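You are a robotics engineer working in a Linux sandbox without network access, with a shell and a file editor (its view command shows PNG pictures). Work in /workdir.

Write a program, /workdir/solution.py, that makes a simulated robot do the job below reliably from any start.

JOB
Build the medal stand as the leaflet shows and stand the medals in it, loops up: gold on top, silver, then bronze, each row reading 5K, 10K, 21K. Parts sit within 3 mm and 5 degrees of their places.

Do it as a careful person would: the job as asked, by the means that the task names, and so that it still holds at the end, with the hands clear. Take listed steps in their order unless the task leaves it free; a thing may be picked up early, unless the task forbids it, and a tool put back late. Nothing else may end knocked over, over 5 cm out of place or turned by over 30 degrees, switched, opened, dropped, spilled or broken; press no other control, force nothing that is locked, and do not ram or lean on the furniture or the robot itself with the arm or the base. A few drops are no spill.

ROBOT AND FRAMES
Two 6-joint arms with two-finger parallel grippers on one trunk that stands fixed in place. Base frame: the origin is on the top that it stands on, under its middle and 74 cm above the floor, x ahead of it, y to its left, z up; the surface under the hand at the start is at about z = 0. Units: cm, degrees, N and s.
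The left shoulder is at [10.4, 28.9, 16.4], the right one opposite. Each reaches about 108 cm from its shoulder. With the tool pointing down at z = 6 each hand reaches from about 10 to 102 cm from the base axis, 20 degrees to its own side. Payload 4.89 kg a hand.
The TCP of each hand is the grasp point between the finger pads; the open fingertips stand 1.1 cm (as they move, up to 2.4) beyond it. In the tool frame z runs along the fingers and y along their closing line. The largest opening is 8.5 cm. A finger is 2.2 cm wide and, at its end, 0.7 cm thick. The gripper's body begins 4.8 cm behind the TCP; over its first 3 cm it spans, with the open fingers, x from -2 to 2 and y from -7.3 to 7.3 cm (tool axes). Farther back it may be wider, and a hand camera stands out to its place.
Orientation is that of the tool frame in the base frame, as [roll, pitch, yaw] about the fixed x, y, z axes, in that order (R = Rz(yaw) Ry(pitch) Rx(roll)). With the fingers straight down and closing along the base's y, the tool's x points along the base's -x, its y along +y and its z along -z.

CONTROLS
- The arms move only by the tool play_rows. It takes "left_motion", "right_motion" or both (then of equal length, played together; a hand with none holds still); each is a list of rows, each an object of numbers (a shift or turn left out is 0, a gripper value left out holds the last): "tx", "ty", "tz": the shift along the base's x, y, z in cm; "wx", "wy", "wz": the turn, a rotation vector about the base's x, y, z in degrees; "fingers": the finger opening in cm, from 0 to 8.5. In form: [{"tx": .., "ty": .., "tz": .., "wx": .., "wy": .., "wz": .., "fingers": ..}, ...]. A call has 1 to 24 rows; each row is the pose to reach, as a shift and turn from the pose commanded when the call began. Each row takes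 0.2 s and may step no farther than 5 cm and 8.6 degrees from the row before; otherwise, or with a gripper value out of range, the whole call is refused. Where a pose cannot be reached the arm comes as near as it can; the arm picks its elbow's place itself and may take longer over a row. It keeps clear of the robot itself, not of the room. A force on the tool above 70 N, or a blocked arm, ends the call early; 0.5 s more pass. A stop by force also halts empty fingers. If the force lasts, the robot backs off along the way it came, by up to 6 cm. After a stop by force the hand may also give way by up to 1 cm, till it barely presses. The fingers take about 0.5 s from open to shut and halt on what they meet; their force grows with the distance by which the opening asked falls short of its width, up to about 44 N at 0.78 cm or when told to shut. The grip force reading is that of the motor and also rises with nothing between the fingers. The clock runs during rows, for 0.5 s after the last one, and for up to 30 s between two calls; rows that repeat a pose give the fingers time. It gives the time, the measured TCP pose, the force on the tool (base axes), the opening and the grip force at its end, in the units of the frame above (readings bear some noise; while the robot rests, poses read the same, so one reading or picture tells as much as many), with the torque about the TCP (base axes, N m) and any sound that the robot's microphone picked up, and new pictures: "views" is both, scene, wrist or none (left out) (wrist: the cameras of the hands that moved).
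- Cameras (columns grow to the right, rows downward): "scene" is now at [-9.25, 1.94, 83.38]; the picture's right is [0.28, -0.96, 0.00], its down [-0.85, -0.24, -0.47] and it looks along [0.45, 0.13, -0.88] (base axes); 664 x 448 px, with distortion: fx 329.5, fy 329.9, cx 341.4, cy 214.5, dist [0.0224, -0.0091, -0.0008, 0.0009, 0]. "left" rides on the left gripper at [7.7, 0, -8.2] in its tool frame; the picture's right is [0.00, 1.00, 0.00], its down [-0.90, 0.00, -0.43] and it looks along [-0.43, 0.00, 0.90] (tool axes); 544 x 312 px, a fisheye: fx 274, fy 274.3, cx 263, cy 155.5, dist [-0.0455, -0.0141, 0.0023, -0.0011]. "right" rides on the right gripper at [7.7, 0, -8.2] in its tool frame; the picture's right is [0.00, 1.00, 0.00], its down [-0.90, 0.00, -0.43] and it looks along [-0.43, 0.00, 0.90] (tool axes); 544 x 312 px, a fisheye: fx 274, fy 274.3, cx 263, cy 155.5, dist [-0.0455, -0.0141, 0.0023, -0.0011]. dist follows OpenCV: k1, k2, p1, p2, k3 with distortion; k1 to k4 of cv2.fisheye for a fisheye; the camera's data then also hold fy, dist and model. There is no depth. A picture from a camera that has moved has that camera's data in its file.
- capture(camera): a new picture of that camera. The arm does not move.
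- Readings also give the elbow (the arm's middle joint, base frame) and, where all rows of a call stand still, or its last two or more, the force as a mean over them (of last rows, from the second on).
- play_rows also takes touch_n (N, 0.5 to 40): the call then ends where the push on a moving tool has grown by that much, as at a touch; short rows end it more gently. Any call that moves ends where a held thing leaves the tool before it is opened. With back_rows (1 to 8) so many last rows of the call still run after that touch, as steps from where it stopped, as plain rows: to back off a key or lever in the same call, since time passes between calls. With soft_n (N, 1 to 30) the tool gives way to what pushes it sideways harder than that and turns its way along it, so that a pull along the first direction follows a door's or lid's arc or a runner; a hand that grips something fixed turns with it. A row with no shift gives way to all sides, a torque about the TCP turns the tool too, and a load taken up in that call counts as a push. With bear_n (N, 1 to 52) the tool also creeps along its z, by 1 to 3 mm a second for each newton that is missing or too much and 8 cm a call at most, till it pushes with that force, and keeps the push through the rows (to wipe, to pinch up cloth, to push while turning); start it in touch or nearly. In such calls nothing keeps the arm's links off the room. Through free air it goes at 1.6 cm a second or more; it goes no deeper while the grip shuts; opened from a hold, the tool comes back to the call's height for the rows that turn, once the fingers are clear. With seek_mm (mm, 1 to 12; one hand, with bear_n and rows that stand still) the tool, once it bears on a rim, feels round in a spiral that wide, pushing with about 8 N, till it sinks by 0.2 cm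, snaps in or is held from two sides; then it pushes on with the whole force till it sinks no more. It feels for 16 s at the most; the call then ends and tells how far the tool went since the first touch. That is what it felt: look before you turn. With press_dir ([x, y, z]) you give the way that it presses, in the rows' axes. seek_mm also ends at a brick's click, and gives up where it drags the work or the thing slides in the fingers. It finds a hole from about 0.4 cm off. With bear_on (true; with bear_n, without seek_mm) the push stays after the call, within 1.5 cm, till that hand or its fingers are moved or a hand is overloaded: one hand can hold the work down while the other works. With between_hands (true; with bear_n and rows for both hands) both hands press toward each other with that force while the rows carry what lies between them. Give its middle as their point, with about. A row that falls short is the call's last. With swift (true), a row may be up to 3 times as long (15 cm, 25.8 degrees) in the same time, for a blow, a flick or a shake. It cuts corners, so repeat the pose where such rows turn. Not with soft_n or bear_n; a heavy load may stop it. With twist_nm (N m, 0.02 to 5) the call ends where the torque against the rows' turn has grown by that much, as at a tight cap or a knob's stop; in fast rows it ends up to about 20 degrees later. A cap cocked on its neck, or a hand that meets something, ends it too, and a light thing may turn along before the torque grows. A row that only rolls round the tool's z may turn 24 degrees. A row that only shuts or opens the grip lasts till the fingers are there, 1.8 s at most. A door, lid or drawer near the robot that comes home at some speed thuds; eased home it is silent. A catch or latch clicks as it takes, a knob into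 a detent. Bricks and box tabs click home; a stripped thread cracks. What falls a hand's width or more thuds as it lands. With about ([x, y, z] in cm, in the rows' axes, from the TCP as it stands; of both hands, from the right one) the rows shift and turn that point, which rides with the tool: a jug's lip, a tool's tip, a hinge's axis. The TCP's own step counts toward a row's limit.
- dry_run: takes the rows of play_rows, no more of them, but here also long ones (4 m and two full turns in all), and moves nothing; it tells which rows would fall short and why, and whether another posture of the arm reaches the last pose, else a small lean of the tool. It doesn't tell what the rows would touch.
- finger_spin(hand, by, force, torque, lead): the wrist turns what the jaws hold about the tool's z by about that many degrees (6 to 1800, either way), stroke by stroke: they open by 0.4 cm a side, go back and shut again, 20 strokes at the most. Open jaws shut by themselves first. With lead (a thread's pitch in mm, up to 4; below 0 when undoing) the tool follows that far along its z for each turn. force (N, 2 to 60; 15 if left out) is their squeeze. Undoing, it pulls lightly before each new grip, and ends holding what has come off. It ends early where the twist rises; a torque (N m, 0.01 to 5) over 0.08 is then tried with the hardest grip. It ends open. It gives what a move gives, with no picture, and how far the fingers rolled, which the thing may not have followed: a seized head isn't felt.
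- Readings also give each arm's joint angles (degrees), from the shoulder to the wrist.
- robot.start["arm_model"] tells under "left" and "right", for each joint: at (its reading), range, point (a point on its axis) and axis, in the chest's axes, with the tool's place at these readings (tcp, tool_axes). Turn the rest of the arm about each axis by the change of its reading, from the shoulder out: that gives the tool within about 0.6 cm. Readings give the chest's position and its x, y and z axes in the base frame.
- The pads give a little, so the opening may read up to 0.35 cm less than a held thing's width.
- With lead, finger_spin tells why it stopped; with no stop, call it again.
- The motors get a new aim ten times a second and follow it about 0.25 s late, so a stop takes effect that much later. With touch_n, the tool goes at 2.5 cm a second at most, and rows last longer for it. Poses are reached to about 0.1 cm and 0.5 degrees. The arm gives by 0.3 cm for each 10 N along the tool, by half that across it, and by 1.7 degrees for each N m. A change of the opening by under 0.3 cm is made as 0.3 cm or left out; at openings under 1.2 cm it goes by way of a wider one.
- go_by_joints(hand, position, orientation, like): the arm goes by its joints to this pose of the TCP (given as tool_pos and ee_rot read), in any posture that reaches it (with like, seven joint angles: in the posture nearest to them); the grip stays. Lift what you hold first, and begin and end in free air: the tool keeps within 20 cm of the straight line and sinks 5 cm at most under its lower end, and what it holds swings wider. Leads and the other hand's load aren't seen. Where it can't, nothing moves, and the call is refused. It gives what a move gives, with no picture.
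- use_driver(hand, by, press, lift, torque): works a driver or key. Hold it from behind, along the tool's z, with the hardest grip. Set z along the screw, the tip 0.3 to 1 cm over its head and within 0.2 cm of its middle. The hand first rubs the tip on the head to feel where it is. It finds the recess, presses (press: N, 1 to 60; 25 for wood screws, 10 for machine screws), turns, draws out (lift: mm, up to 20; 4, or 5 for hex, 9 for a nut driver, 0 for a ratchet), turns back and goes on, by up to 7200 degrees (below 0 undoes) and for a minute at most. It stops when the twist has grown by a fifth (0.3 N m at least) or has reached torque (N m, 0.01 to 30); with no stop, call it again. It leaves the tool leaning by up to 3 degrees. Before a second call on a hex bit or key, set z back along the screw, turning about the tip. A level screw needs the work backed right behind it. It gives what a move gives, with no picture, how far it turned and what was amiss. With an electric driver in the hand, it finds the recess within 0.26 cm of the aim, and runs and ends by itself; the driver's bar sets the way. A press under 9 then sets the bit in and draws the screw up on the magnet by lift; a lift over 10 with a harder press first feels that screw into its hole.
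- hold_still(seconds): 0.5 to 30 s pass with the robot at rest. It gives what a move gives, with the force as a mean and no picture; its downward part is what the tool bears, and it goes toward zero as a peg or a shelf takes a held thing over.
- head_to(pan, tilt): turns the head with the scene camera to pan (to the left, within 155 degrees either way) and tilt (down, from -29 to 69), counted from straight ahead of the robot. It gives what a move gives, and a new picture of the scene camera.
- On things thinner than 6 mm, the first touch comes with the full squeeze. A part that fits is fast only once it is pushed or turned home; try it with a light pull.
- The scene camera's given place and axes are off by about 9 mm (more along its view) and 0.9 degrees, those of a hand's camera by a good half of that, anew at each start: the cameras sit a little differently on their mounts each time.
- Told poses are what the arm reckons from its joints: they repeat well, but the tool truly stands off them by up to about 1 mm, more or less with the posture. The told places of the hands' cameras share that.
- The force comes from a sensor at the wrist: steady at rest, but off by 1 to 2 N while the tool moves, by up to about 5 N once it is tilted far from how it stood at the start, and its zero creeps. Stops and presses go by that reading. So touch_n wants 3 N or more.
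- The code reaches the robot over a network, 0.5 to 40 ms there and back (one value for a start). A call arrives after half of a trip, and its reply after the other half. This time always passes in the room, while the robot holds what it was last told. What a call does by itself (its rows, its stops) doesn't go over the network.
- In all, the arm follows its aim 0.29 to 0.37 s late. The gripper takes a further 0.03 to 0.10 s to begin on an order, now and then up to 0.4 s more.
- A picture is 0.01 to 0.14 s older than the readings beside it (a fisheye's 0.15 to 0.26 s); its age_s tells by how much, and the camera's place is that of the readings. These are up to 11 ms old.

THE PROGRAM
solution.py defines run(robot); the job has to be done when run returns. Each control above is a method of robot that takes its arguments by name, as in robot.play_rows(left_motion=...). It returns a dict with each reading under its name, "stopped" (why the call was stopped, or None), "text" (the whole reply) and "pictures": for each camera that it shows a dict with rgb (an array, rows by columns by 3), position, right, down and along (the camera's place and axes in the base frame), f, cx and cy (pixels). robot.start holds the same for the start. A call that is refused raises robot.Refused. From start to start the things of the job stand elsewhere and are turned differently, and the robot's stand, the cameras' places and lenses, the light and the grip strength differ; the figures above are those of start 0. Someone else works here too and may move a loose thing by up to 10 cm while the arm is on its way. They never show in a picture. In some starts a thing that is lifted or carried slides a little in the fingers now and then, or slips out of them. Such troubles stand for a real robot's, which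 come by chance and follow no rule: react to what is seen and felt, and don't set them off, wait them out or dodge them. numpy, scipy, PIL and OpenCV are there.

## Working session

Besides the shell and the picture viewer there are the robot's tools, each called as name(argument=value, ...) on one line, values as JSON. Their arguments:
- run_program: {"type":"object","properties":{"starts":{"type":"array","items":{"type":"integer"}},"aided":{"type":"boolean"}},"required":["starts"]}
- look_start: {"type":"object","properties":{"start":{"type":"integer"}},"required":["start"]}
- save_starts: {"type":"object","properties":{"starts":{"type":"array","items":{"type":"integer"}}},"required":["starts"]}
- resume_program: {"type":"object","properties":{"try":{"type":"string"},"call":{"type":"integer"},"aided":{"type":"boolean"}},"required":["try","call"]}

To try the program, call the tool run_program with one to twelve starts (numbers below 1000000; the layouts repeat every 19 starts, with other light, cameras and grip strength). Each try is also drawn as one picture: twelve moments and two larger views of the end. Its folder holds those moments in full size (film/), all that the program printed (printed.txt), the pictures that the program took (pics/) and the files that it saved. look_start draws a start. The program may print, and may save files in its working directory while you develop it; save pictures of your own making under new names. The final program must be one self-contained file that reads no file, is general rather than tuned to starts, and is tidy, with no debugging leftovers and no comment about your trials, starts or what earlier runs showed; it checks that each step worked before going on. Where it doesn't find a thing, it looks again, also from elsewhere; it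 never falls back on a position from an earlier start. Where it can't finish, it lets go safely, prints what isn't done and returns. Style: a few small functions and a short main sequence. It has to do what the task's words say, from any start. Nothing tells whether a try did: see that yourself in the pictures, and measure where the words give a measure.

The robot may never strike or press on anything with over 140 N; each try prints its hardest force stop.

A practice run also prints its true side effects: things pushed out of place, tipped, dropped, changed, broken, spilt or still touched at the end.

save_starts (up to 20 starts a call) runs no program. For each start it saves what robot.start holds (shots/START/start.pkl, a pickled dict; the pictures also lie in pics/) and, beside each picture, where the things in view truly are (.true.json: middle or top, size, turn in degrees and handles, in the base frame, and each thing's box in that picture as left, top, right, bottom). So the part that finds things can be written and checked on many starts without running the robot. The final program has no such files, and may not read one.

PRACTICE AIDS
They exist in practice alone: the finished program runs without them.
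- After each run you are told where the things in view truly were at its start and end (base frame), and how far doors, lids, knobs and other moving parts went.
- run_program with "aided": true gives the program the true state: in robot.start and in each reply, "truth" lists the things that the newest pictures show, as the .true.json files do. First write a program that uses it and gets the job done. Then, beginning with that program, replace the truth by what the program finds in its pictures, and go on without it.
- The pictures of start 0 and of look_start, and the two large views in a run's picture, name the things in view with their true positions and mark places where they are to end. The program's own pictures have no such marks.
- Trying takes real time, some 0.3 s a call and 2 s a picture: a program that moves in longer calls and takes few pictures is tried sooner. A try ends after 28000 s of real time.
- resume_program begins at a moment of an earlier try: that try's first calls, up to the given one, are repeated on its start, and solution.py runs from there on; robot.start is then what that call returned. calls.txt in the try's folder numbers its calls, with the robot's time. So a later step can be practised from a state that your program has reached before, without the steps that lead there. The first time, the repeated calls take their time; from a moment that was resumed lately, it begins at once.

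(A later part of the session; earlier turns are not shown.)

View /workdir/pics/a.png

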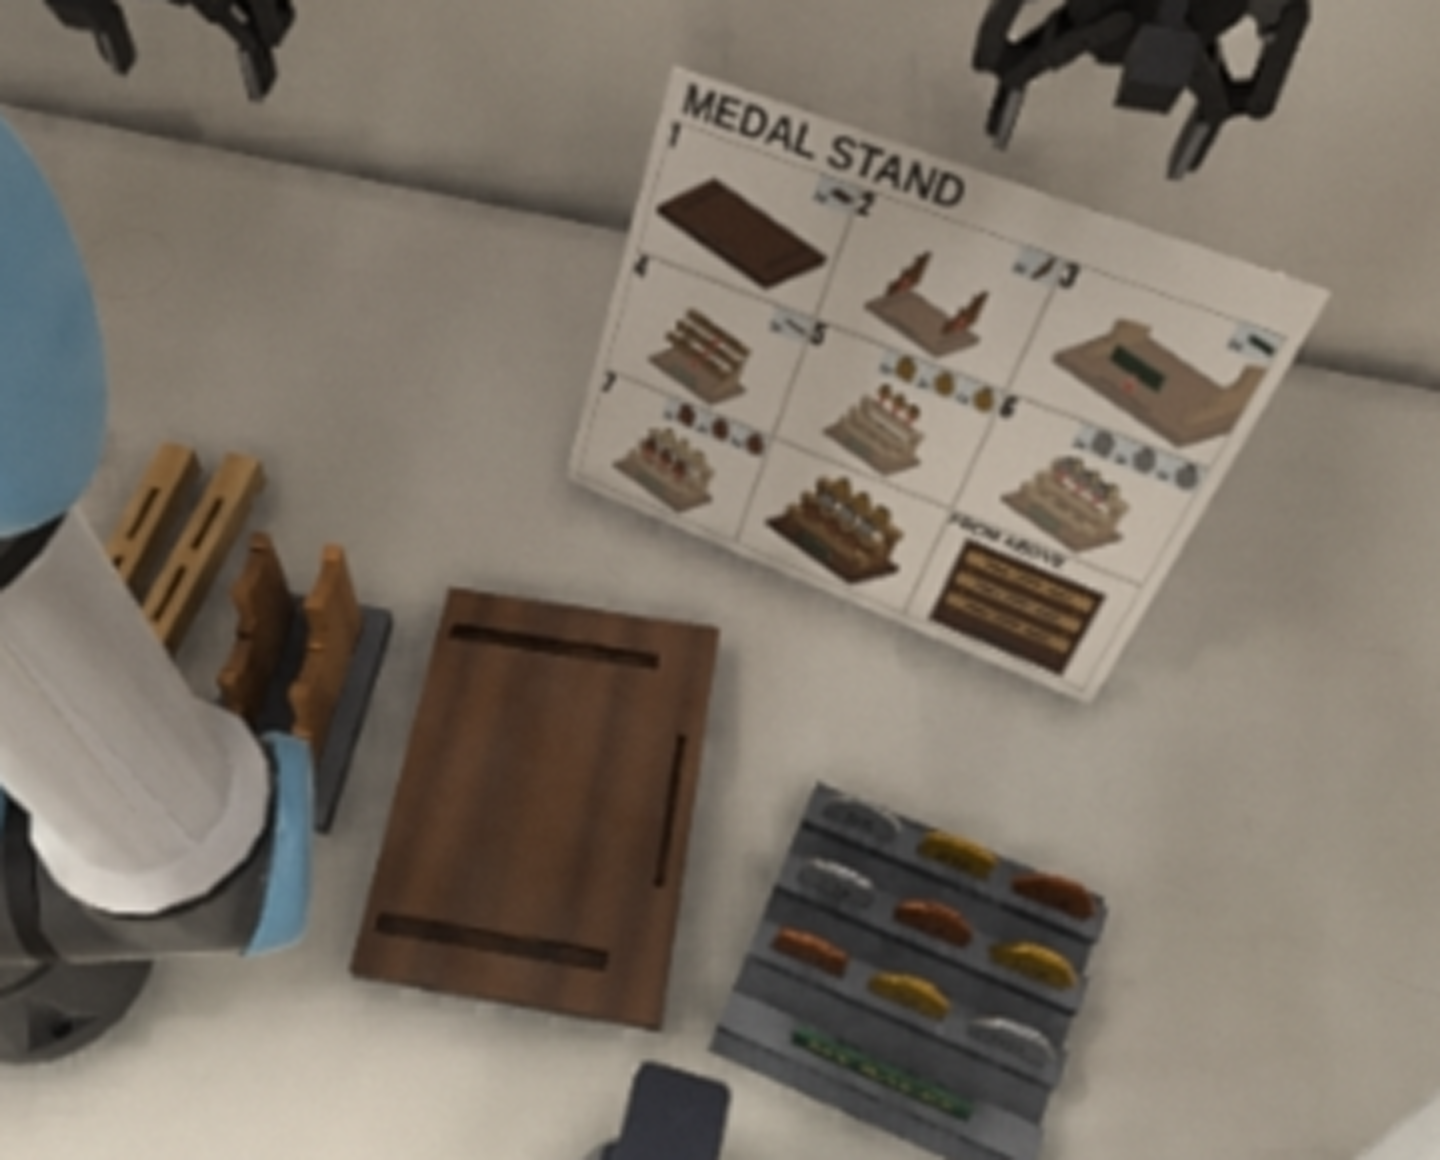

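```bash
cd /workdir; python3 -c "
import cv2,numpy as np
ims=[cv2.imread(f'shots/{s}/pics/000_scene.png') for s in range(19)]
for k in range(3):
    a=ims[1+k*6:7+k*6]
    cv2.imwrite(f'pics/m{k}.png',np.vstack([np.hstack(a[:3]),np.hstack(a[3:6])]))
"
python3 -c "
import json,pickle,numpy as np
for s in range(19):
    T={}
    for c in ['scene','left','right']:
        for t in json.load(open(f'shots/{s}/pics/000_{c}.true.json'))['things']:
            T[t['name']]=t
    p=T['title plate']; a=np.radians(p['yaw']); 
    out=[]
    for n,t in T.items():
        if 'medal' in n and 'stand' not in n:
            d=np.array(t['centre'][:2])-p['centre'][:2]
            out.append((round(-d[0]*np.sin(a)+d[1]*np.cos(a)),round(d[0]*np.cos(a)+d[1]*np.sin(a),1),n.replace(' medal','').replace('six sided','hex'),t['yaw']-p['yaw']))
    print(s,sorted(out))
"
```

```text
0 [(5, np.float64(-6.4), 'square bronze', 0.0), (5, np.float64(0.0), 'round gold', 0.0), (5, np.float64(6.4), 'hex silver', 0.0), (10, np.float64(-6.3), 'square silver', 0.0), (10, np.float64(0.0), 'round bronze', 0.0), (10, np.float64(6.4), 'hex gold', 0.0), (15, np.float64(-6.4), 'round silver', 0.0), (15, np.float64(0.1), 'square gold', 0.0), (15, np.float64(6.4), 'hex bronze', 0.0)]
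1 [(5, np.float64(-6.5), 'square bronze', 0.0), (5, np.float64(-0.1), 'round gold', 0.0), (5, np.float64(6.3), 'hex silver', 0.0), (10, np.float64(-6.5), 'square silver', 0.0), (10, np.float64(-0.1), 'round bronze', 0.0), (10, np.float64(6.3), 'hex gold', 0.0), (15, np.float64(-6.5), 'round silver', 0.0), (15, np.float64(-0.1), 'square gold', 0.0), (15, np.float64(6.3), 'hex bronze', 0.0)]
2 [(5, np.float64(-6.5), 'square bronze', 0.0), (5, np.float64(-0.1), 'round gold', 0.0), (5, np.float64(6.3), 'hex silver', 0.0), (10, np.float64(-6.4), 'square silver', 0.0), (10, np.float64(-0.0), 'round bronze', 0.0), (10, np.float64(6.4), 'hex gold', 0.0), (15, np.float64(-6.5), 'round silver', 0.0), (15, np.float64(-0.1), 'square gold', 0.0), (15, np.float64(6.3), 'hex bronze', 0.0)]
3 [(5, np.float64(-6.4), 'square bronze', 0.0), (5, np.float64(0.1), 'round gold', 0.0), (5, np.float64(6.5), 'hex silver', 0.0), (10, np.float64(-6.3), 'square silver', 0.0), (10, np.float64(0.1), 'round bronze', 0.0), (10, np.float64(6.5), 'hex gold', 0.0), (15, np.float64(-6.3), 'round silver', 0.0), (15, np.float64(0.2), 'square gold', 0.0), (15, np.float64(6.5), 'hex bronze', 0.0)]
4 [(5, np.float64(-6.5), 'square bronze', 0.0), (5, np.float64(-0.0), 'round gold', 0.0), (5, np.float64(6.3), 'hex silver', 0.0), (10, np.float64(-6.5), 'square silver', 0.0), (10, np.float64(-0.1), 'round bronze', 0.0), (10, np.float64(6.3), 'hex gold', 0.0), (15, np.float64(-6.5), 'round silver', 0.0), (15, np.float64(-0.1), 'square gold', 0.0), (15, np.float64(6.2), 'hex bronze', 0.0)]
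5 [(5, np.float64(-6.5), 'square bronze', 0.0), (5, np.float64(-0.1), 'round gold', 0.0), (5, np.float64(6.4), 'hex silver', 0.0), (10, np.float64(-6.4), 'square silver', 0.0), (10, np.float64(-0.1), 'round bronze', 0.0), (10, np.float64(6.3), 'hex gold', 0.0), (15, np.float64(-6.4), 'round silver', 0.0), (15, np.float64(-0.0), 'square gold', 0.0), (15, np.float64(6.4), 'hex bronze', 0.0)]
6 [(5, np.float64(-6.4), 'square bronze', 0.0), (5, np.float64(-0.0), 'round gold', 0.0), (5, np.float64(6.4), 'hex silver', 0.0), (10, np.float64(-6.4), 'square silver', 0.0), (10, np.float64(0.0), 'round bronze', 0.0), (10, np.float64(6.5), 'hex gold', 0.0), (15, np.float64(-6.4), 'round silver', 0.0), (15, np.float64(0.0), 'square gold', 0.0), (15, np.float64(6.4), 'hex bronze', 0.0)]
7 [(5, np.float64(-6.5), 'square bronze', 0.0), (5, np.float64(-0.0), 'round gold', 0.0), (5, np.float64(6.4), 'hex silver', 0.0), (10, np.float64(-6.5), 'square silver', 0.0), (10, np.float64(-0.1), 'round bronze', 0.0), (10, np.float64(6.3), 'hex gold', 0.0), (15, np.float64(-6.6), 'round silver', 0.0), (15, np.float64(-0.1), 'square gold', 0.0), (15, np.float64(6.3), 'hex bronze', 0.0)]
8 [(5, np.float64(-6.5), 'square bronze', 0.0), (5, np.float64(-0.1), 'round gold', 0.0), (5, np.float64(6.3), 'hex silver', 0.0), (10, np.float64(-6.4), 'square silver', 0.0), (10, np.float64(-0.1), 'round bronze', 0.0), (10, np.float64(6.3), 'hex gold', 0.0), (15, np.float64(-6.5), 'round silver', 0.0), (15, np.float64(-0.1), 'square gold', 0.0), (15, np.float64(6.3), 'hex bronze', 0.0)]
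9 [(5, np.float64(-6.5), 'square bronze', 0.0), (5, np.float64(-0.0), 'round gold', 0.0), (5, np.float64(6.4), 'hex silver', 0.0), (10, np.float64(-6.4), 'square silver', 0.0), (10, np.float64(0.0), 'round bronze', 0.0), (10, np.float64(6.3), 'hex gold', 0.0), (15, np.float64(-6.5), 'round silver', 0.0), (15, np.float64(-0.0), 'square gold', 0.0), (15, np.float64(6.4), 'hex bronze', 0.0)]
10 [(5, np.float64(-6.4), 'square bronze', 0.0), (5, np.float64(-0.0), 'round gold', 0.0), (5, np.float64(6.3), 'hex silver', 0.0), (10, np.float64(-6.4), 'square silver', 0.0), (10, np.float64(-0.1), 'round bronze', 0.0), (10, np.float64(6.4), 'hex gold', 0.0), (15, np.float64(-6.4), 'round silver', 0.0), (15, np.float64(-0.1), 'square gold', 0.0), (15, np.float64(6.4), 'hex bronze', 0.0)]
11 [(5, np.float64(-6.4), 'square bronze', 0.0), (5, np.float64(0.0), 'round gold', 0.0), (5, np.float64(6.4), 'hex silver', 0.0), (10, np.float64(-6.5), 'square silver', 0.0), (10, np.float64(-0.1), 'round bronze', 0.0), (10, np.float64(6.3), 'hex gold', 0.0), (15, np.float64(-6.5), 'round silver', 0.0), (15, np.float64(-0.1), 'square gold', 0.0), (15, np.float64(6.3), 'hex bronze', 0.0)]
12 [(5, np.float64(-6.4), 'square bronze', 0.0), (5, np.float64(0.1), 'round gold', 0.0), (5, np.float64(6.4), 'hex silver', 0.0), (10, np.float64(-6.4), 'square silver', 0.0), (10, np.float64(0.0), 'round bronze', 0.0), (10, np.float64(6.4), 'hex gold', 0.0), (15, np.float64(-6.5), 'round silver', 0.0), (15, np.float64(-0.0), 'square gold', 0.0), (15, np.float64(6.4), 'hex bronze', 0.0)]
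13 [(5, np.float64(-6.4), 'square bronze', 0.0), (5, np.float64(0.0), 'round gold', 0.0), (5, np.float64(6.4), 'hex silver', 0.0), (10, np.float64(-6.4), 'square silver', 0.0), (10, np.float64(0.0), 'round bronze', 0.0), (10, np.float64(6.4), 'hex gold', 0.0), (15, np.float64(-6.4), 'round silver', 0.0), (15, np.float64(0.0), 'square gold', 0.0), (15, np.float64(6.4), 'hex bronze', 0.0)]
14 [(5, np.float64(-6.4), 'square bronze', 0.0), (5, np.float64(-0.1), 'round gold', 0.0), (5, np.float64(6.4), 'hex silver', 0.0), (10, np.float64(-6.4), 'square silver', 0.0), (10, np.float64(0.0), 'round bronze', 0.0), (10, np.float64(6.4), 'hex gold', 0.0), (15, np.float64(-6.5), 'round silver', 0.0), (15, np.float64(-0.0), 'square gold', 0.0), (15, np.float64(6.3), 'hex bronze', 0.0)]
15 [(5, np.float64(-6.4), 'square bronze', 0.0), (5, np.float64(0.0), 'round gold', 0.0), (5, np.float64(6.4), 'hex silver', 0.0), (10, np.float64(-6.5), 'square silver', 0.0), (10, np.float64(-0.0), 'round bronze', 0.0), (10, np.float64(6.4), 'hex gold', 0.0), (15, np.float64(-6.4), 'round silver', 0.0), (15, np.float64(-0.0), 'square gold', 0.0), (15, np.float64(6.4), 'hex bronze', 0.0)]
16 [(5, np.float64(-6.4), 'square bronze', 0.0), (5, np.float64(0.1), 'round gold', 0.0), (5, np.float64(6.4), 'hex silver', 0.0), (10, np.float64(-6.4), 'square silver', 0.0), (10, np.float64(-0.0), 'round bronze', 0.0), (10, np.float64(6.4), 'hex gold', 0.0), (15, np.float64(-6.4), 'round silver', 0.0), (15, np.float64(-0.1), 'square gold', 0.0), (15, np.float64(6.4), 'hex bronze', 0.0)]
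17 [(5, np.float64(-6.4), 'square bronze', 0.0), (5, np.float64(-0.0), 'round gold', 0.0), (5, np.float64(6.4), 'hex silver', 0.0), (10, np.float64(-6.4), 'square silver', 0.0), (10, np.float64(0.1), 'round bronze', 0.0), (10, np.float64(6.4), 'hex gold', 0.0), (15, np.float64(-6.4), 'round silver', 0.0), (15, np.float64(0.1), 'square gold', 0.0), (15, np.float64(6.4), 'hex bronze', 0.0)]
18 [(5, np.float64(-6.5), 'square bronze', 0.0), (5, np.float64(-0.0), 'round gold', 0.0), (5, np.float64(6.3), 'hex silver', 0.0), (10, np.float64(-6.5), 'square silver', 0.0), (10, np.float64(-0.0), 'round bronze', 0.0), (10, np.float64(6.3), 'hex gold', 0.0), (15, np.float64(-6.5), 'round silver', 0.0), (15, np.float64(-0.1), 'square gold', 0.0), (15, np.float64(6.3), 'hex bronze', 0.0)]
```

View /workdir/pics/m0.png

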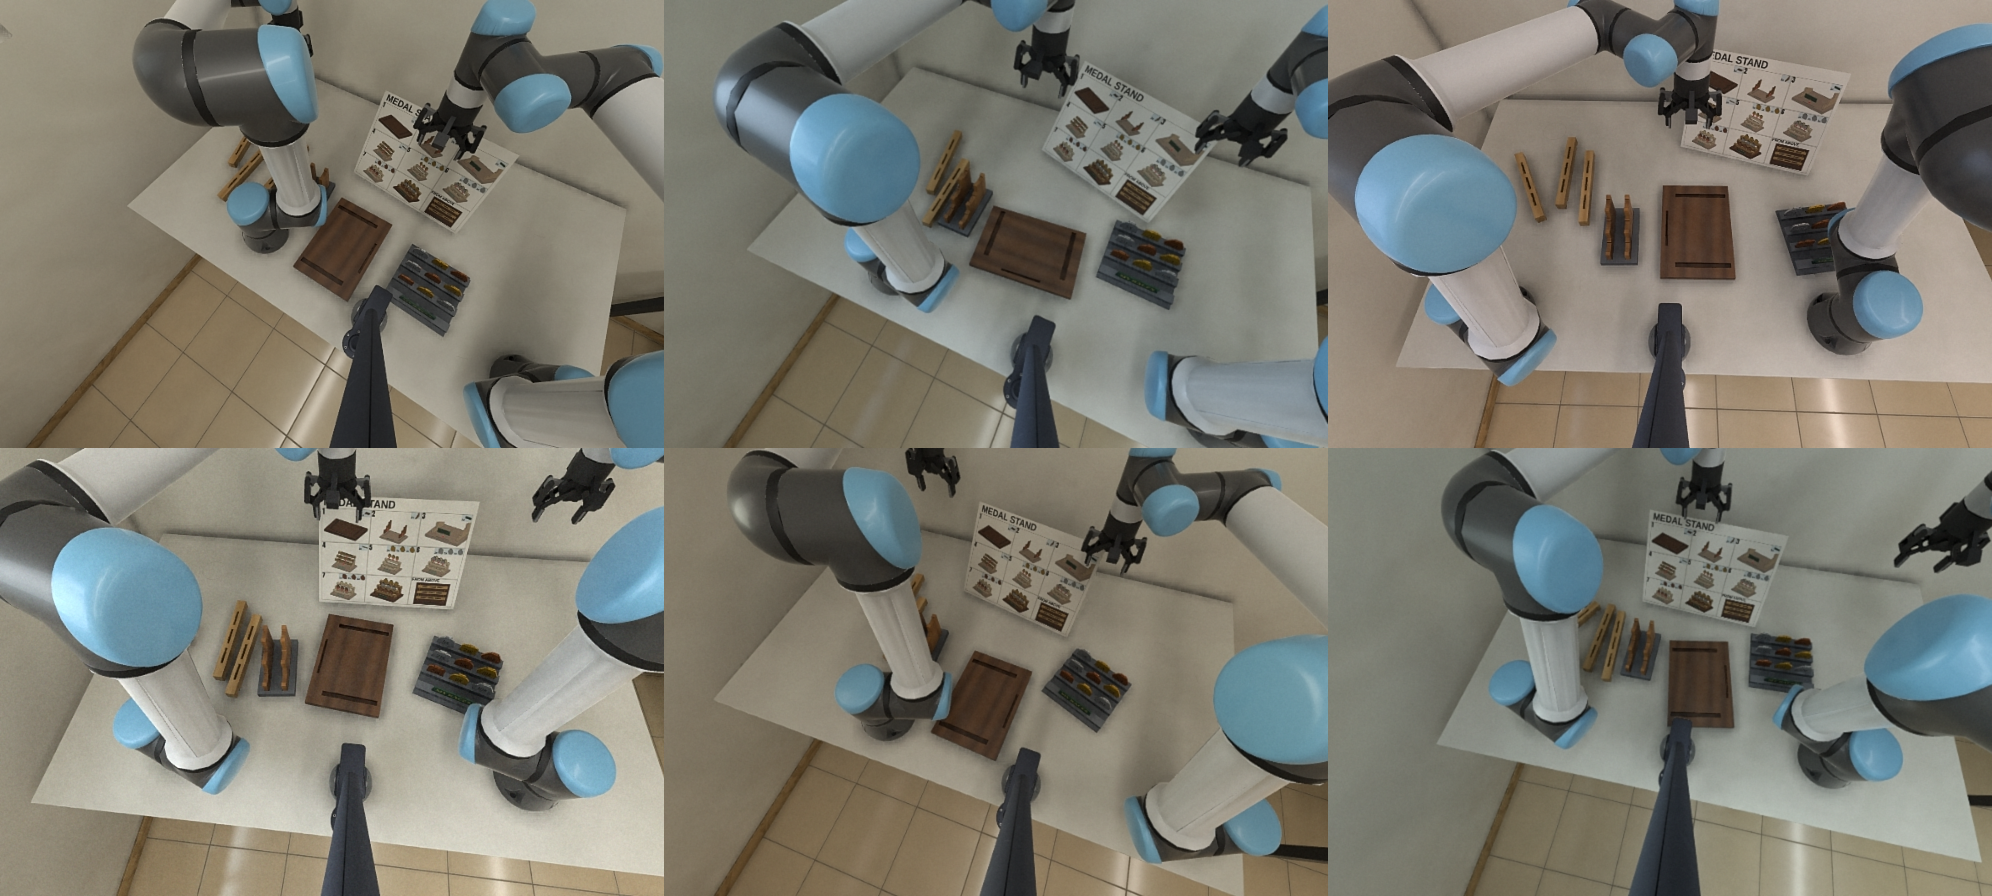

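View /workdir/pics/m1.png

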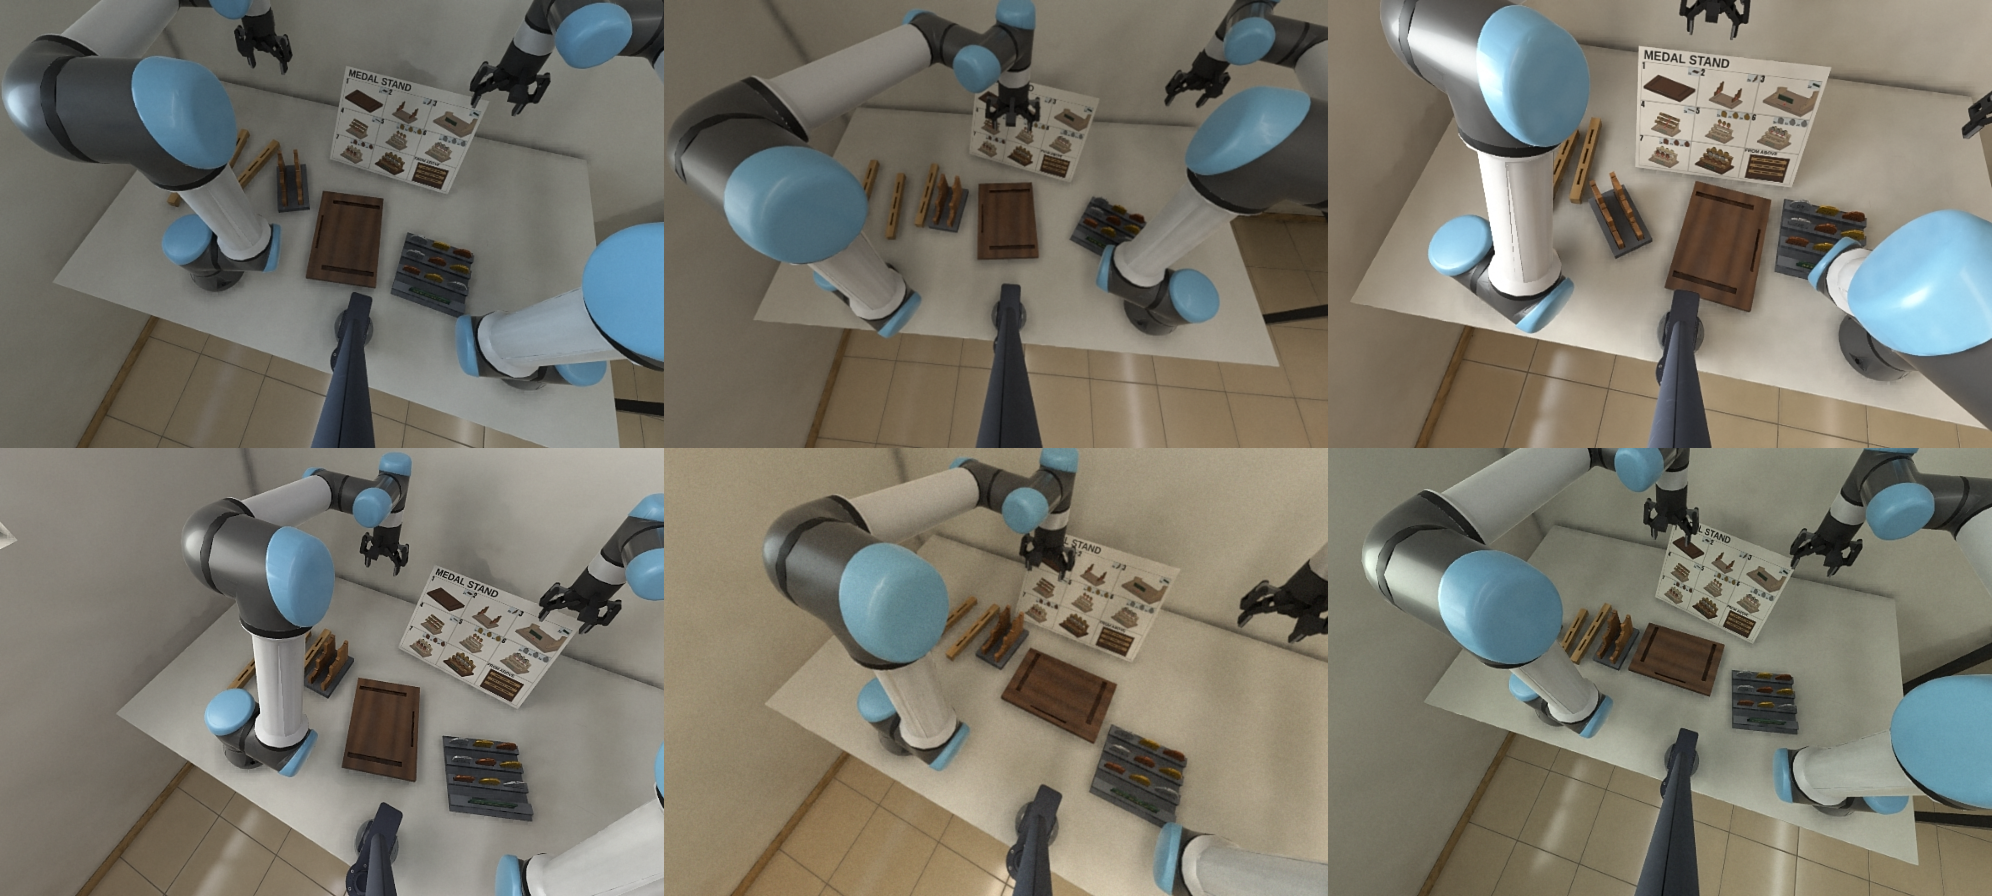

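View /workdir/pics/m2.png

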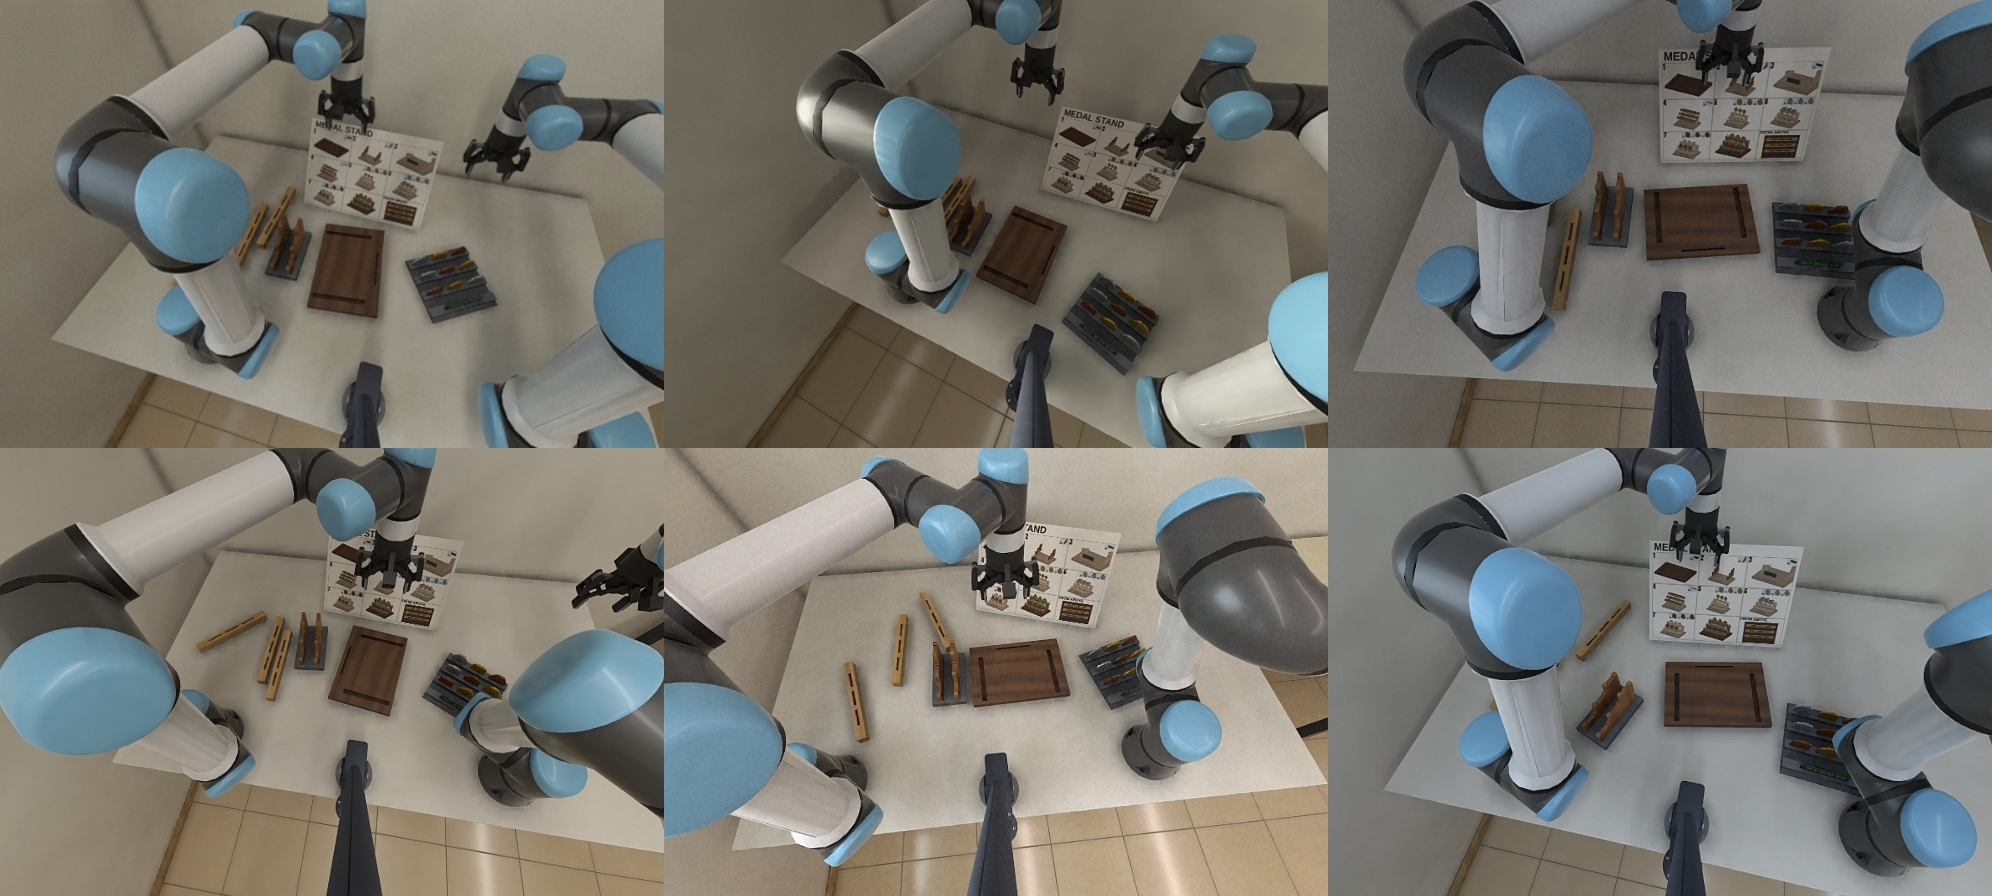

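```bash
mkdir -p /workdir/dev; cd /workdir; cat > dev/lib0.py <<'EOF'
import numpy as np, pickle, time
from scipy.spatial.transform import Rotation as Rot

def Rz(a): return Rot.from_euler('z', a, degrees=True).as_matrix()
def Ry(a): return Rot.from_euler('y', a, degrees=True).as_matrix()
def Rx(a): return Rot.from_euler('x', a, degrees=True).as_matrix()
DOWN = np.diag([-1., 1., -1.])
CAM_P = np.array([7.7, 0, -8.2])
CAM_R = np.array([[0, 1, 0], [-0.9035, 0, -0.4285], [-0.4285, 0, 0.9035]]).T

class Arm:
    def __init__(s, robot, name):
        s.robot, s.name = robot, name
        s.last = robot.start
        s.p = np.array(robot.start[name + '_tool_pos'], float)
        s.R = Rot.from_euler('xyz', robot.start[name + '_ee_rot'], degrees=True).as_matrix()
    def meas(s):
        return np.array(s.last[s.name + '_tool_pos'], float), Rot.from_euler('xyz', s.last[s.name + '_ee_rot'], degrees=True).as_matrix()
    def move(s, p=None, R=None, fingers=None, step=4.0, turn=8.0, hold=0, **kw):
        p = s.p if p is None else np.array(p, float)
        R = s.R if R is None else R
        w = Rot.from_matrix(R @ s.R.T).as_rotvec(degrees=True)
        d = p - s.p
        n = max(1, int(np.ceil(max(np.linalg.norm(d) / step, np.linalg.norm(w) / turn))))
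        done = 0
        while done < n:
            m = min(24 - hold, n - done)
            rows = []
            for i in list(range(1, m + 1)) + [m] * (hold if done + m == n else 0):
                row = dict(zip(('tx', 'ty', 'tz', 'wx', 'wy', 'wz'), map(float, np.r_[d, w] * i / n)))
                if fingers is not None: row['fingers'] = fingers
                rows.append(row)
            s.last = s.robot.play_rows(**{s.name + '_motion': rows}, **kw)
            done += m
            if s.last['stopped']:
                print('STOP', s.last['text'])
                s.p, s.R = s.meas()
                return s.last
        s.p, s.R = p, R
        e = np.linalg.norm(s.meas()[0] - p)
        if e > 0.3: print('short', e, s.last['text'])
        return s.last
    def look_pose(s, target, dist, azim, elev):
        """camera looks at target along azimuth azim, depressed by elev"""
        R = Rz(azim) @ Ry(elev - 64.63) @ DOWN
        along = R @ CAM_R[:, 2]
        return np.array(target) - dist * along - R @ CAM_P, R
    def shot(s, tag, log):
        r = s.robot.capture(camera=s.name)
        pic = r['pictures'][s.name]
        log.append(dict(tag=tag, pic=pic, pose=s.meas(), truth=r.get('truth'), hand=s.name, joints=s.last[s.name+'_joint angles']))
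        return pic
EOF
cat > dev/e1.py <<'EOF'

def run(robot):
    log = []
    L, Rr = Arm(robot, 'left'), Arm(robot, 'right')
    print(robot.start['truth'])
    L.move(L.p + [0, 0, 14])
    L.move([30, -5, 40], hold=2)
    print(L.last['text'])
    c = np.array([55.5, -14.5, 13.3])
    u = Rz(4) @ [0, 1, 0]
    v = Rz(4) @ [0.45, 0, 0.89]
    p, R = L.look_pose(c, 32, 4, 35)
    L.move(p, R, hold=2); L.shot('leaf', log)
    for j in (1, 0, -1):
        for i in (1, 0, -1):
            t = c + u * 13.3 * i + v * (8.8 * j - 1.5)
            p, R = L.look_pose(t, 19, 4, 40)
            L.move(p, R, hold=2); L.shot(f'leaf{j}{i}', log)
    L.move([30, -5, 35], DOWN)
    for az in (0, 90, -90):
        for el in (90, 60):
            p, R = L.look_pose([28.9, -5.9, 2], 30, az, el)
            L.move(p, R, hold=2); L.shot(f'base{az}_{el}', log)
    L.move([30, 10, 35], DOWN)
    for az, el, d in ((90, 40, 27), (90, 60, 27), (45, 50, 27), (0, 50, 27), (0, 90, 27), (-45, 50, 27), (-90, 40, 27), (-90, 60, 27)):
        p, R = L.look_pose([29, 17.7, 6], d, az, el)
        L.move(p, R, hold=2); L.shot(f'side{az}_{el}', log)
    L.move([38, 35, 30], DOWN)
    for az, el, d in ((-90, 40, 24), (-90, 90, 24), (-45, 50, 24), (0, 60, 24), (0, 90, 24)):
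        p, R = L.look_pose([38.2, 34.9, 2], d, az, el)
        L.move(p, R, hold=2); L.shot(f'rail{az}_{el}', log)
    L.move([38, 45, 35], DOWN)
    Rr.move([35, -70, 35]); Rr.move([30, -36, 30], DOWN)
    for t, az, el, d in (([26, -36, 3], 0, 90, 28), ([26, -36, 3], 0, 60, 26), ([26, -36, 3], 0, 45, 25), ([22, -36, 3], 0, 45, 22), ([26, -36, 3], 90, 60, 26), ([26, -36, 3], 45, 50, 26)):
        p, R = Rr.look_pose(t, d, az, el)
        Rr.move(p, R, hold=2); Rr.shot(f'medal{az}_{el}', log)
    print([l['tag'] for l in log])
    pickle.dump(log, open('log.pkl', 'wb'))
EOF
cat dev/lib0.py dev/e1.py > solution.py
```

```text
(no output)
```

run_program(starts=[15], aided=true)

```text
start 15: the program ran to its end; ended at 97 s after 79 calls; force stops 0; side effects: none; picture: runs/003_start15/film.png
truly, at the start (base frame, cm): medal stand base middle [28.9, -5.9, 1.0], turned -83.0 degrees; stepped side middle [29.0, 20.2, 6.1], turned -90.0 degrees; stepped side middle [28.9, 15.2, 6.1], turned -90.0 degrees; slotted rail middle [16.7, 27.1, 1.4], turned 1.0 degrees; slotted rail middle [38.2, 34.9, 1.4], turned -2.0 degrees; title plate middle [18.1, -35.6, 2.3], turned -92.0 degrees; round bronze medal middle [28.1, -35.9, 3.5], turned -92.0 degrees; six sided bronze medal middle [32.9, -42.5, 3.4], turned -92.0 degrees; square bronze medal middle [23.3, -29.4, 3.3], turned -92.0 degrees; round silver medal middle [33.3, -29.7, 3.5], turned -92.0 degrees; six sided silver medal middle [22.9, -42.2, 3.4], turned -92.0 degrees; square silver medal middle [28.3, -29.5, 3.3], turned -92.0 degrees; round gold medal middle [23.1, -35.8, 3.5], turned -92.0 degrees; six sided gold medal middle [27.9, -42.3, 3.4], turned -92.0 degrees; square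 gold medal middle [33.1, -36.1, 3.3], turned -92.0 degrees; leaflet middle [58.3, -14.5, 13.3], turned -86.0 degrees
truly, at the end (base frame, cm): medal stand base middle [28.9, -5.9, 1.0], turned -83.0 degrees; stepped side middle [29.0, 20.2, 6.1], turned -90.0 degrees; stepped side middle [28.9, 15.2, 6.1], turned -90.0 degrees; slotted rail middle [16.7, 27.1, 1.4], turned 1.0 degrees; slotted rail middle [38.2, 34.9, 1.4], turned -2.0 degrees; slotted rail middle [31.5, 49.4, 1.4], turned -149.0 degrees; title plate middle [18.1, -35.6, 2.3], turned -92.0 degrees; round bronze medal middle [28.1, -35.9, 3.5], turned -92.0 degrees; six sided bronze medal middle [32.9, -42.5, 3.4], turned -92.0 degrees; square bronze medal middle [23.3, -29.4, 3.3], turned -92.0 degrees; round silver medal middle [33.3, -29.7, 3.5], turned -92.0 degrees; six sided silver medal middle [22.9, -42.2, 3.4], turned -92.0 degrees; square silver medal middle [28.3, -29.5, 3.3], turned -92.0 degrees; round gold medal middle [23.1, -35.8, 3.5], turned -92.0 degrees; six sided gold medal middle [27.9, -42.3, 3.4], turned -92.0 degrees; square gold medal middle [33.1, -36.1, 3.3], turned -92.0 degrees
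9, -23.48, 37.39]
right hand out of reach, approached as far as the arm can: row 1 (row 1: the arm would meet the robot's body; short by 2.7 cm and 0.0 degrees)
right joints allow a turn about the tool's z of: [60.0, 0.0]
chest position: [-0.0, -0.01, 16.41]
chest axes: [[1.0, 0.0, 0.0], [0.0, 1.0, 0.0], [0.0, 0.0, 1.0]]
head pan, tilt: [3.2, 63.5]
short 7.913446738959821 clock: 95.2
left_tool_pos: [38.02, 44.97, 34.99]
left_ee_rot: [179.9, 0.0, -180.0]
left_force: [-0.8, 0.1, 0.3]
left_mean force: [-0.92, 0.36, 0.5]
left_torque: [-0.01, -0.12, -0.02]
left_width: 8.53
left_grip_force: 0.1
left_joint angles: [-29.8, -27.5, 0.0, 110.1, 82.6, 90.1, -29.8]
left_elbow: [-10.71, 31.59, 54.11]
right_tool_pos: [32.24, -40.69, 22.83]
right_ee_rot: [180.0, -15.6, -90.1]
right_force: [0.4, -0.4, 0.0]
right_mean force: [0.73, -0.43, 0.17]
right_torque: [0.04, 0.05, -0.02]
right_width: 8.53
right_grip_force: 0.1
right_joint angles: [-12.7, -35.9, 0.0, 133.7, 101.2, 105.3, -103.0]
right_elbow: [-18.21, -35.9, 50.81]
right joints allow a turn about the tool's z of: [270.0, -70.0]
chest position: [-0.0, -0.01, 16.41]
chest axes: [[1.0, 0.0, 0.0], [0.0, 1.0, 0.0], [0.0, 0.0, 1.0]]
head pan, tilt: [3.2, 63.5]
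short 7.889639300418692 clock: 97.5
left_tool_pos: [38.02, 44.97, 34.99]
left_ee_rot: [179.9, 0.0, -180.0]
left_force: [-1.0, 0.5, 0.7]
left_mean force: [-0.92, 0.4, 0.5]
left_torque: [-0.07, -0.14, -0.02]
left_width: 8.53
left_grip_force: 0.1
left_joint angles: [-29.8, -27.5, 0.0, 110.1, 82.6, 90.1, -29.8]
left_elbow: [-10.71, 31.59, 54.11]
right_tool_pos: [27.15, -41.04, 21.76]
right_ee_rot: [179.9, -5.3, -135.1]
right_force: [0.6, -0.6, 0.0]
right_mean force: [0.2, -0.32, -0.06]
right_torque: [0.11, 0.08, 0.0]
right_width: 8.53
right_grip_force: 0.0
right_joint angles: [-29.5, -46.1, 0.0, 135.7, 88.1, 95.1, -74.2]
right_elbow: [-20.29, -26.3, 45.91]
right joints allow a turn about the tool's z of: [250.0, -100.0]
chest position: [-0.0, -0.01, 16.41]
chest axes: [[1.0, 0.0, 0.0], [0.0, 1.0, 0.0], [0.0, 0.0, 1.0]]
head pan, tilt: [3.2, 63.5]
['leaf', 'leaf11', 'leaf10', 'leaf1-1', 'leaf01', 'leaf00', 'leaf0-1', 'leaf-11', 'leaf-10', 'leaf-1-1', 'base0_90', 'base0_60', 'base90_90', 'base90_60', 'base-90_90', 'base-90_60', 'side90_40', 'side90_60', 'side45_50', 'side0_50', 'side0_90', 'side-45_50', 'side-90_40', 'side-90_60', 'rail-90_40', 'rail-90_90', 'rail-45_50', 'rail0_60', 'rail0_90', 'medal0_90', 'medal0_60', 'medal0_45', 'medal0_45', 'medal90_60', 'medal45_50']
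```

```bash
cd /workdir; ls runs/003_start15 runs/003_start15/film; grep -E "^short|out of reach|STOP" runs/003_start15/printed.txt; head -c 1500 runs/003_start15/calls.txt
cat > dev/view.py <<'EOF'
import cv2, numpy as np, pickle
def montage(ims, cols, out, scale=1.0, tags=None):
    ims=[cv2.resize(np.ascontiguousarray(i),None,fx=scale,fy=scale,interpolation=cv2.INTER_CUBIC) for i in ims]
    if tags:
        for i,t in zip(ims,tags): cv2.putText(i,str(t),(5,18),cv2.FONT_HERSHEY_SIMPLEX,0.6,(255,255,0),2)
    h=max(i.shape[0] for i in ims); w=max(i.shape[1] for i in ims)
    rows=(len(ims)+cols-1)//cols
    M=np.zeros((rows*h,cols*w,3),np.uint8)
    for k,i in enumerate(ims):
        if i.ndim==2: i=np.dstack([i]*3)
        M[k//cols*h:k//cols*h+i.shape[0],k%cols*w:k%cols*w+i.shape[1]]=i
    cv2.imwrite(out,M[:,:,::-1])
EOF
python3 -c "
import sys; sys.path.insert(0,'dev')
from view import *
log=pickle.load(open('runs/003_start15/log.pkl','rb'))
montage([l['pic']['rgb'][::-1,::-1][:,100:460] for l in log[1:10]],3,'pics/a.png',1.8)
"
```

```text
runs/003_start15:
calls.txt
film
film.png
log.pkl
pics
printed.txt
solution.py

runs/003_start15/film:
00_0s.png
01_12s.png
02_18s.png
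03_30s.png
04_36s.png
05_47s.png
06_52s.png
07_65s.png
08_71s.png
09_82s.png
10_89s.png
11_97s.png
short 1.41781554876401 clock: 90.1
right hand out of reach, approached as far as the arm can: row 4 (row 4: the arm would meet the robot's body; short by 1.5 cm and 5.0 degrees)
short 5.201981743148678 clock: 91.0
right hand out of reach, approached as far as the arm can: row 1 (row 1: the arm would meet the robot's body; short by 1.9 cm and 7.0 degrees)
short 7.9214551638268595 clock: 91.8
right hand out of reach, approached as far as the arm can: row 1 (row 1: the arm would meet the robot's body; short by 2.7 cm and 0.0 degrees)
short 7.913446738959821 clock: 95.2
short 7.889639300418692 clock: 97.5
1 1.4 s play_rows
2 3.9 s play_rows
3 5.9 s play_rows
4 5.9 s capture
5 7.9 s play_rows
6 7.9 s capture
7 9.8 s play_rows
8 9.8 s capture
9 11.6 s play_rows
10 11.6 s capture
11 14.2 s play_rows
12 14.2 s capture
13 16.1 s play_rows
14 16.1 s capture
15 17.9 s play_rows
16 17.9 s capture
17 20.5 s play_rows
18 20.5 s capture
19 22.4 s play_rows
20 22.4 s capture
21 24.2 s play_rows
22 24.2 s capture
23 26.8 s play_rows
24 28.6 s play_rows
25 28.6 s capture
26 30.5 s play_rows
27 30.5 s capture
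28 33.9 s play_rows
29 33.9 s capture
30 35.8 s play_rows
31 35.8 s capture
32 40.8 s play_rows
33 42.0 s play_rows
34 42.0 s capture
35 43.8 s play_rows
36 43.9 s capture
37 46.9 s play_rows
38 50.3 s play_rows
39 50.3 s capture
40 51.9 s play_rows
41 52.0 s capture
42 54.2 s play_rows
43 54.2 s capture
44 56.4 s play_rows
45 56.4 s capture
46 58.4 s play_rows
47 58.4 s capture
48 61.1 s play_rows
49 61.1 s capture
50 63.3 s play_rows
51 63.3 s capture
52 65.0 s play_rows
53 65.0 s capture
54 68.0 s play_rows
55 71.4 s play_rows
56 71.4 s capture
57 73.8 s play_rows
58 73.8 s capture
59 76.6 s play_rows
60 76.6 s capture
61 78.8 s play_rows
62 78.8 s capture
63 80.6 s play_rows
64 80.7 s capture
65 82.5 s play_rows
66 84.5 s play_rows
67 86.9 s play_rows
68 88.7 s play_rows
69 88.7 s capture
70 90.1 s play_rows
71 90.2 s capture
72 91.0 s play_rows
73 91.0 s capture
74 91.8 s play_rows
75 91.8 s capture
76 95.2 s play_rows
77 95.2 s capture
78 97.5 s play_rows
79 97.5 s capture
```

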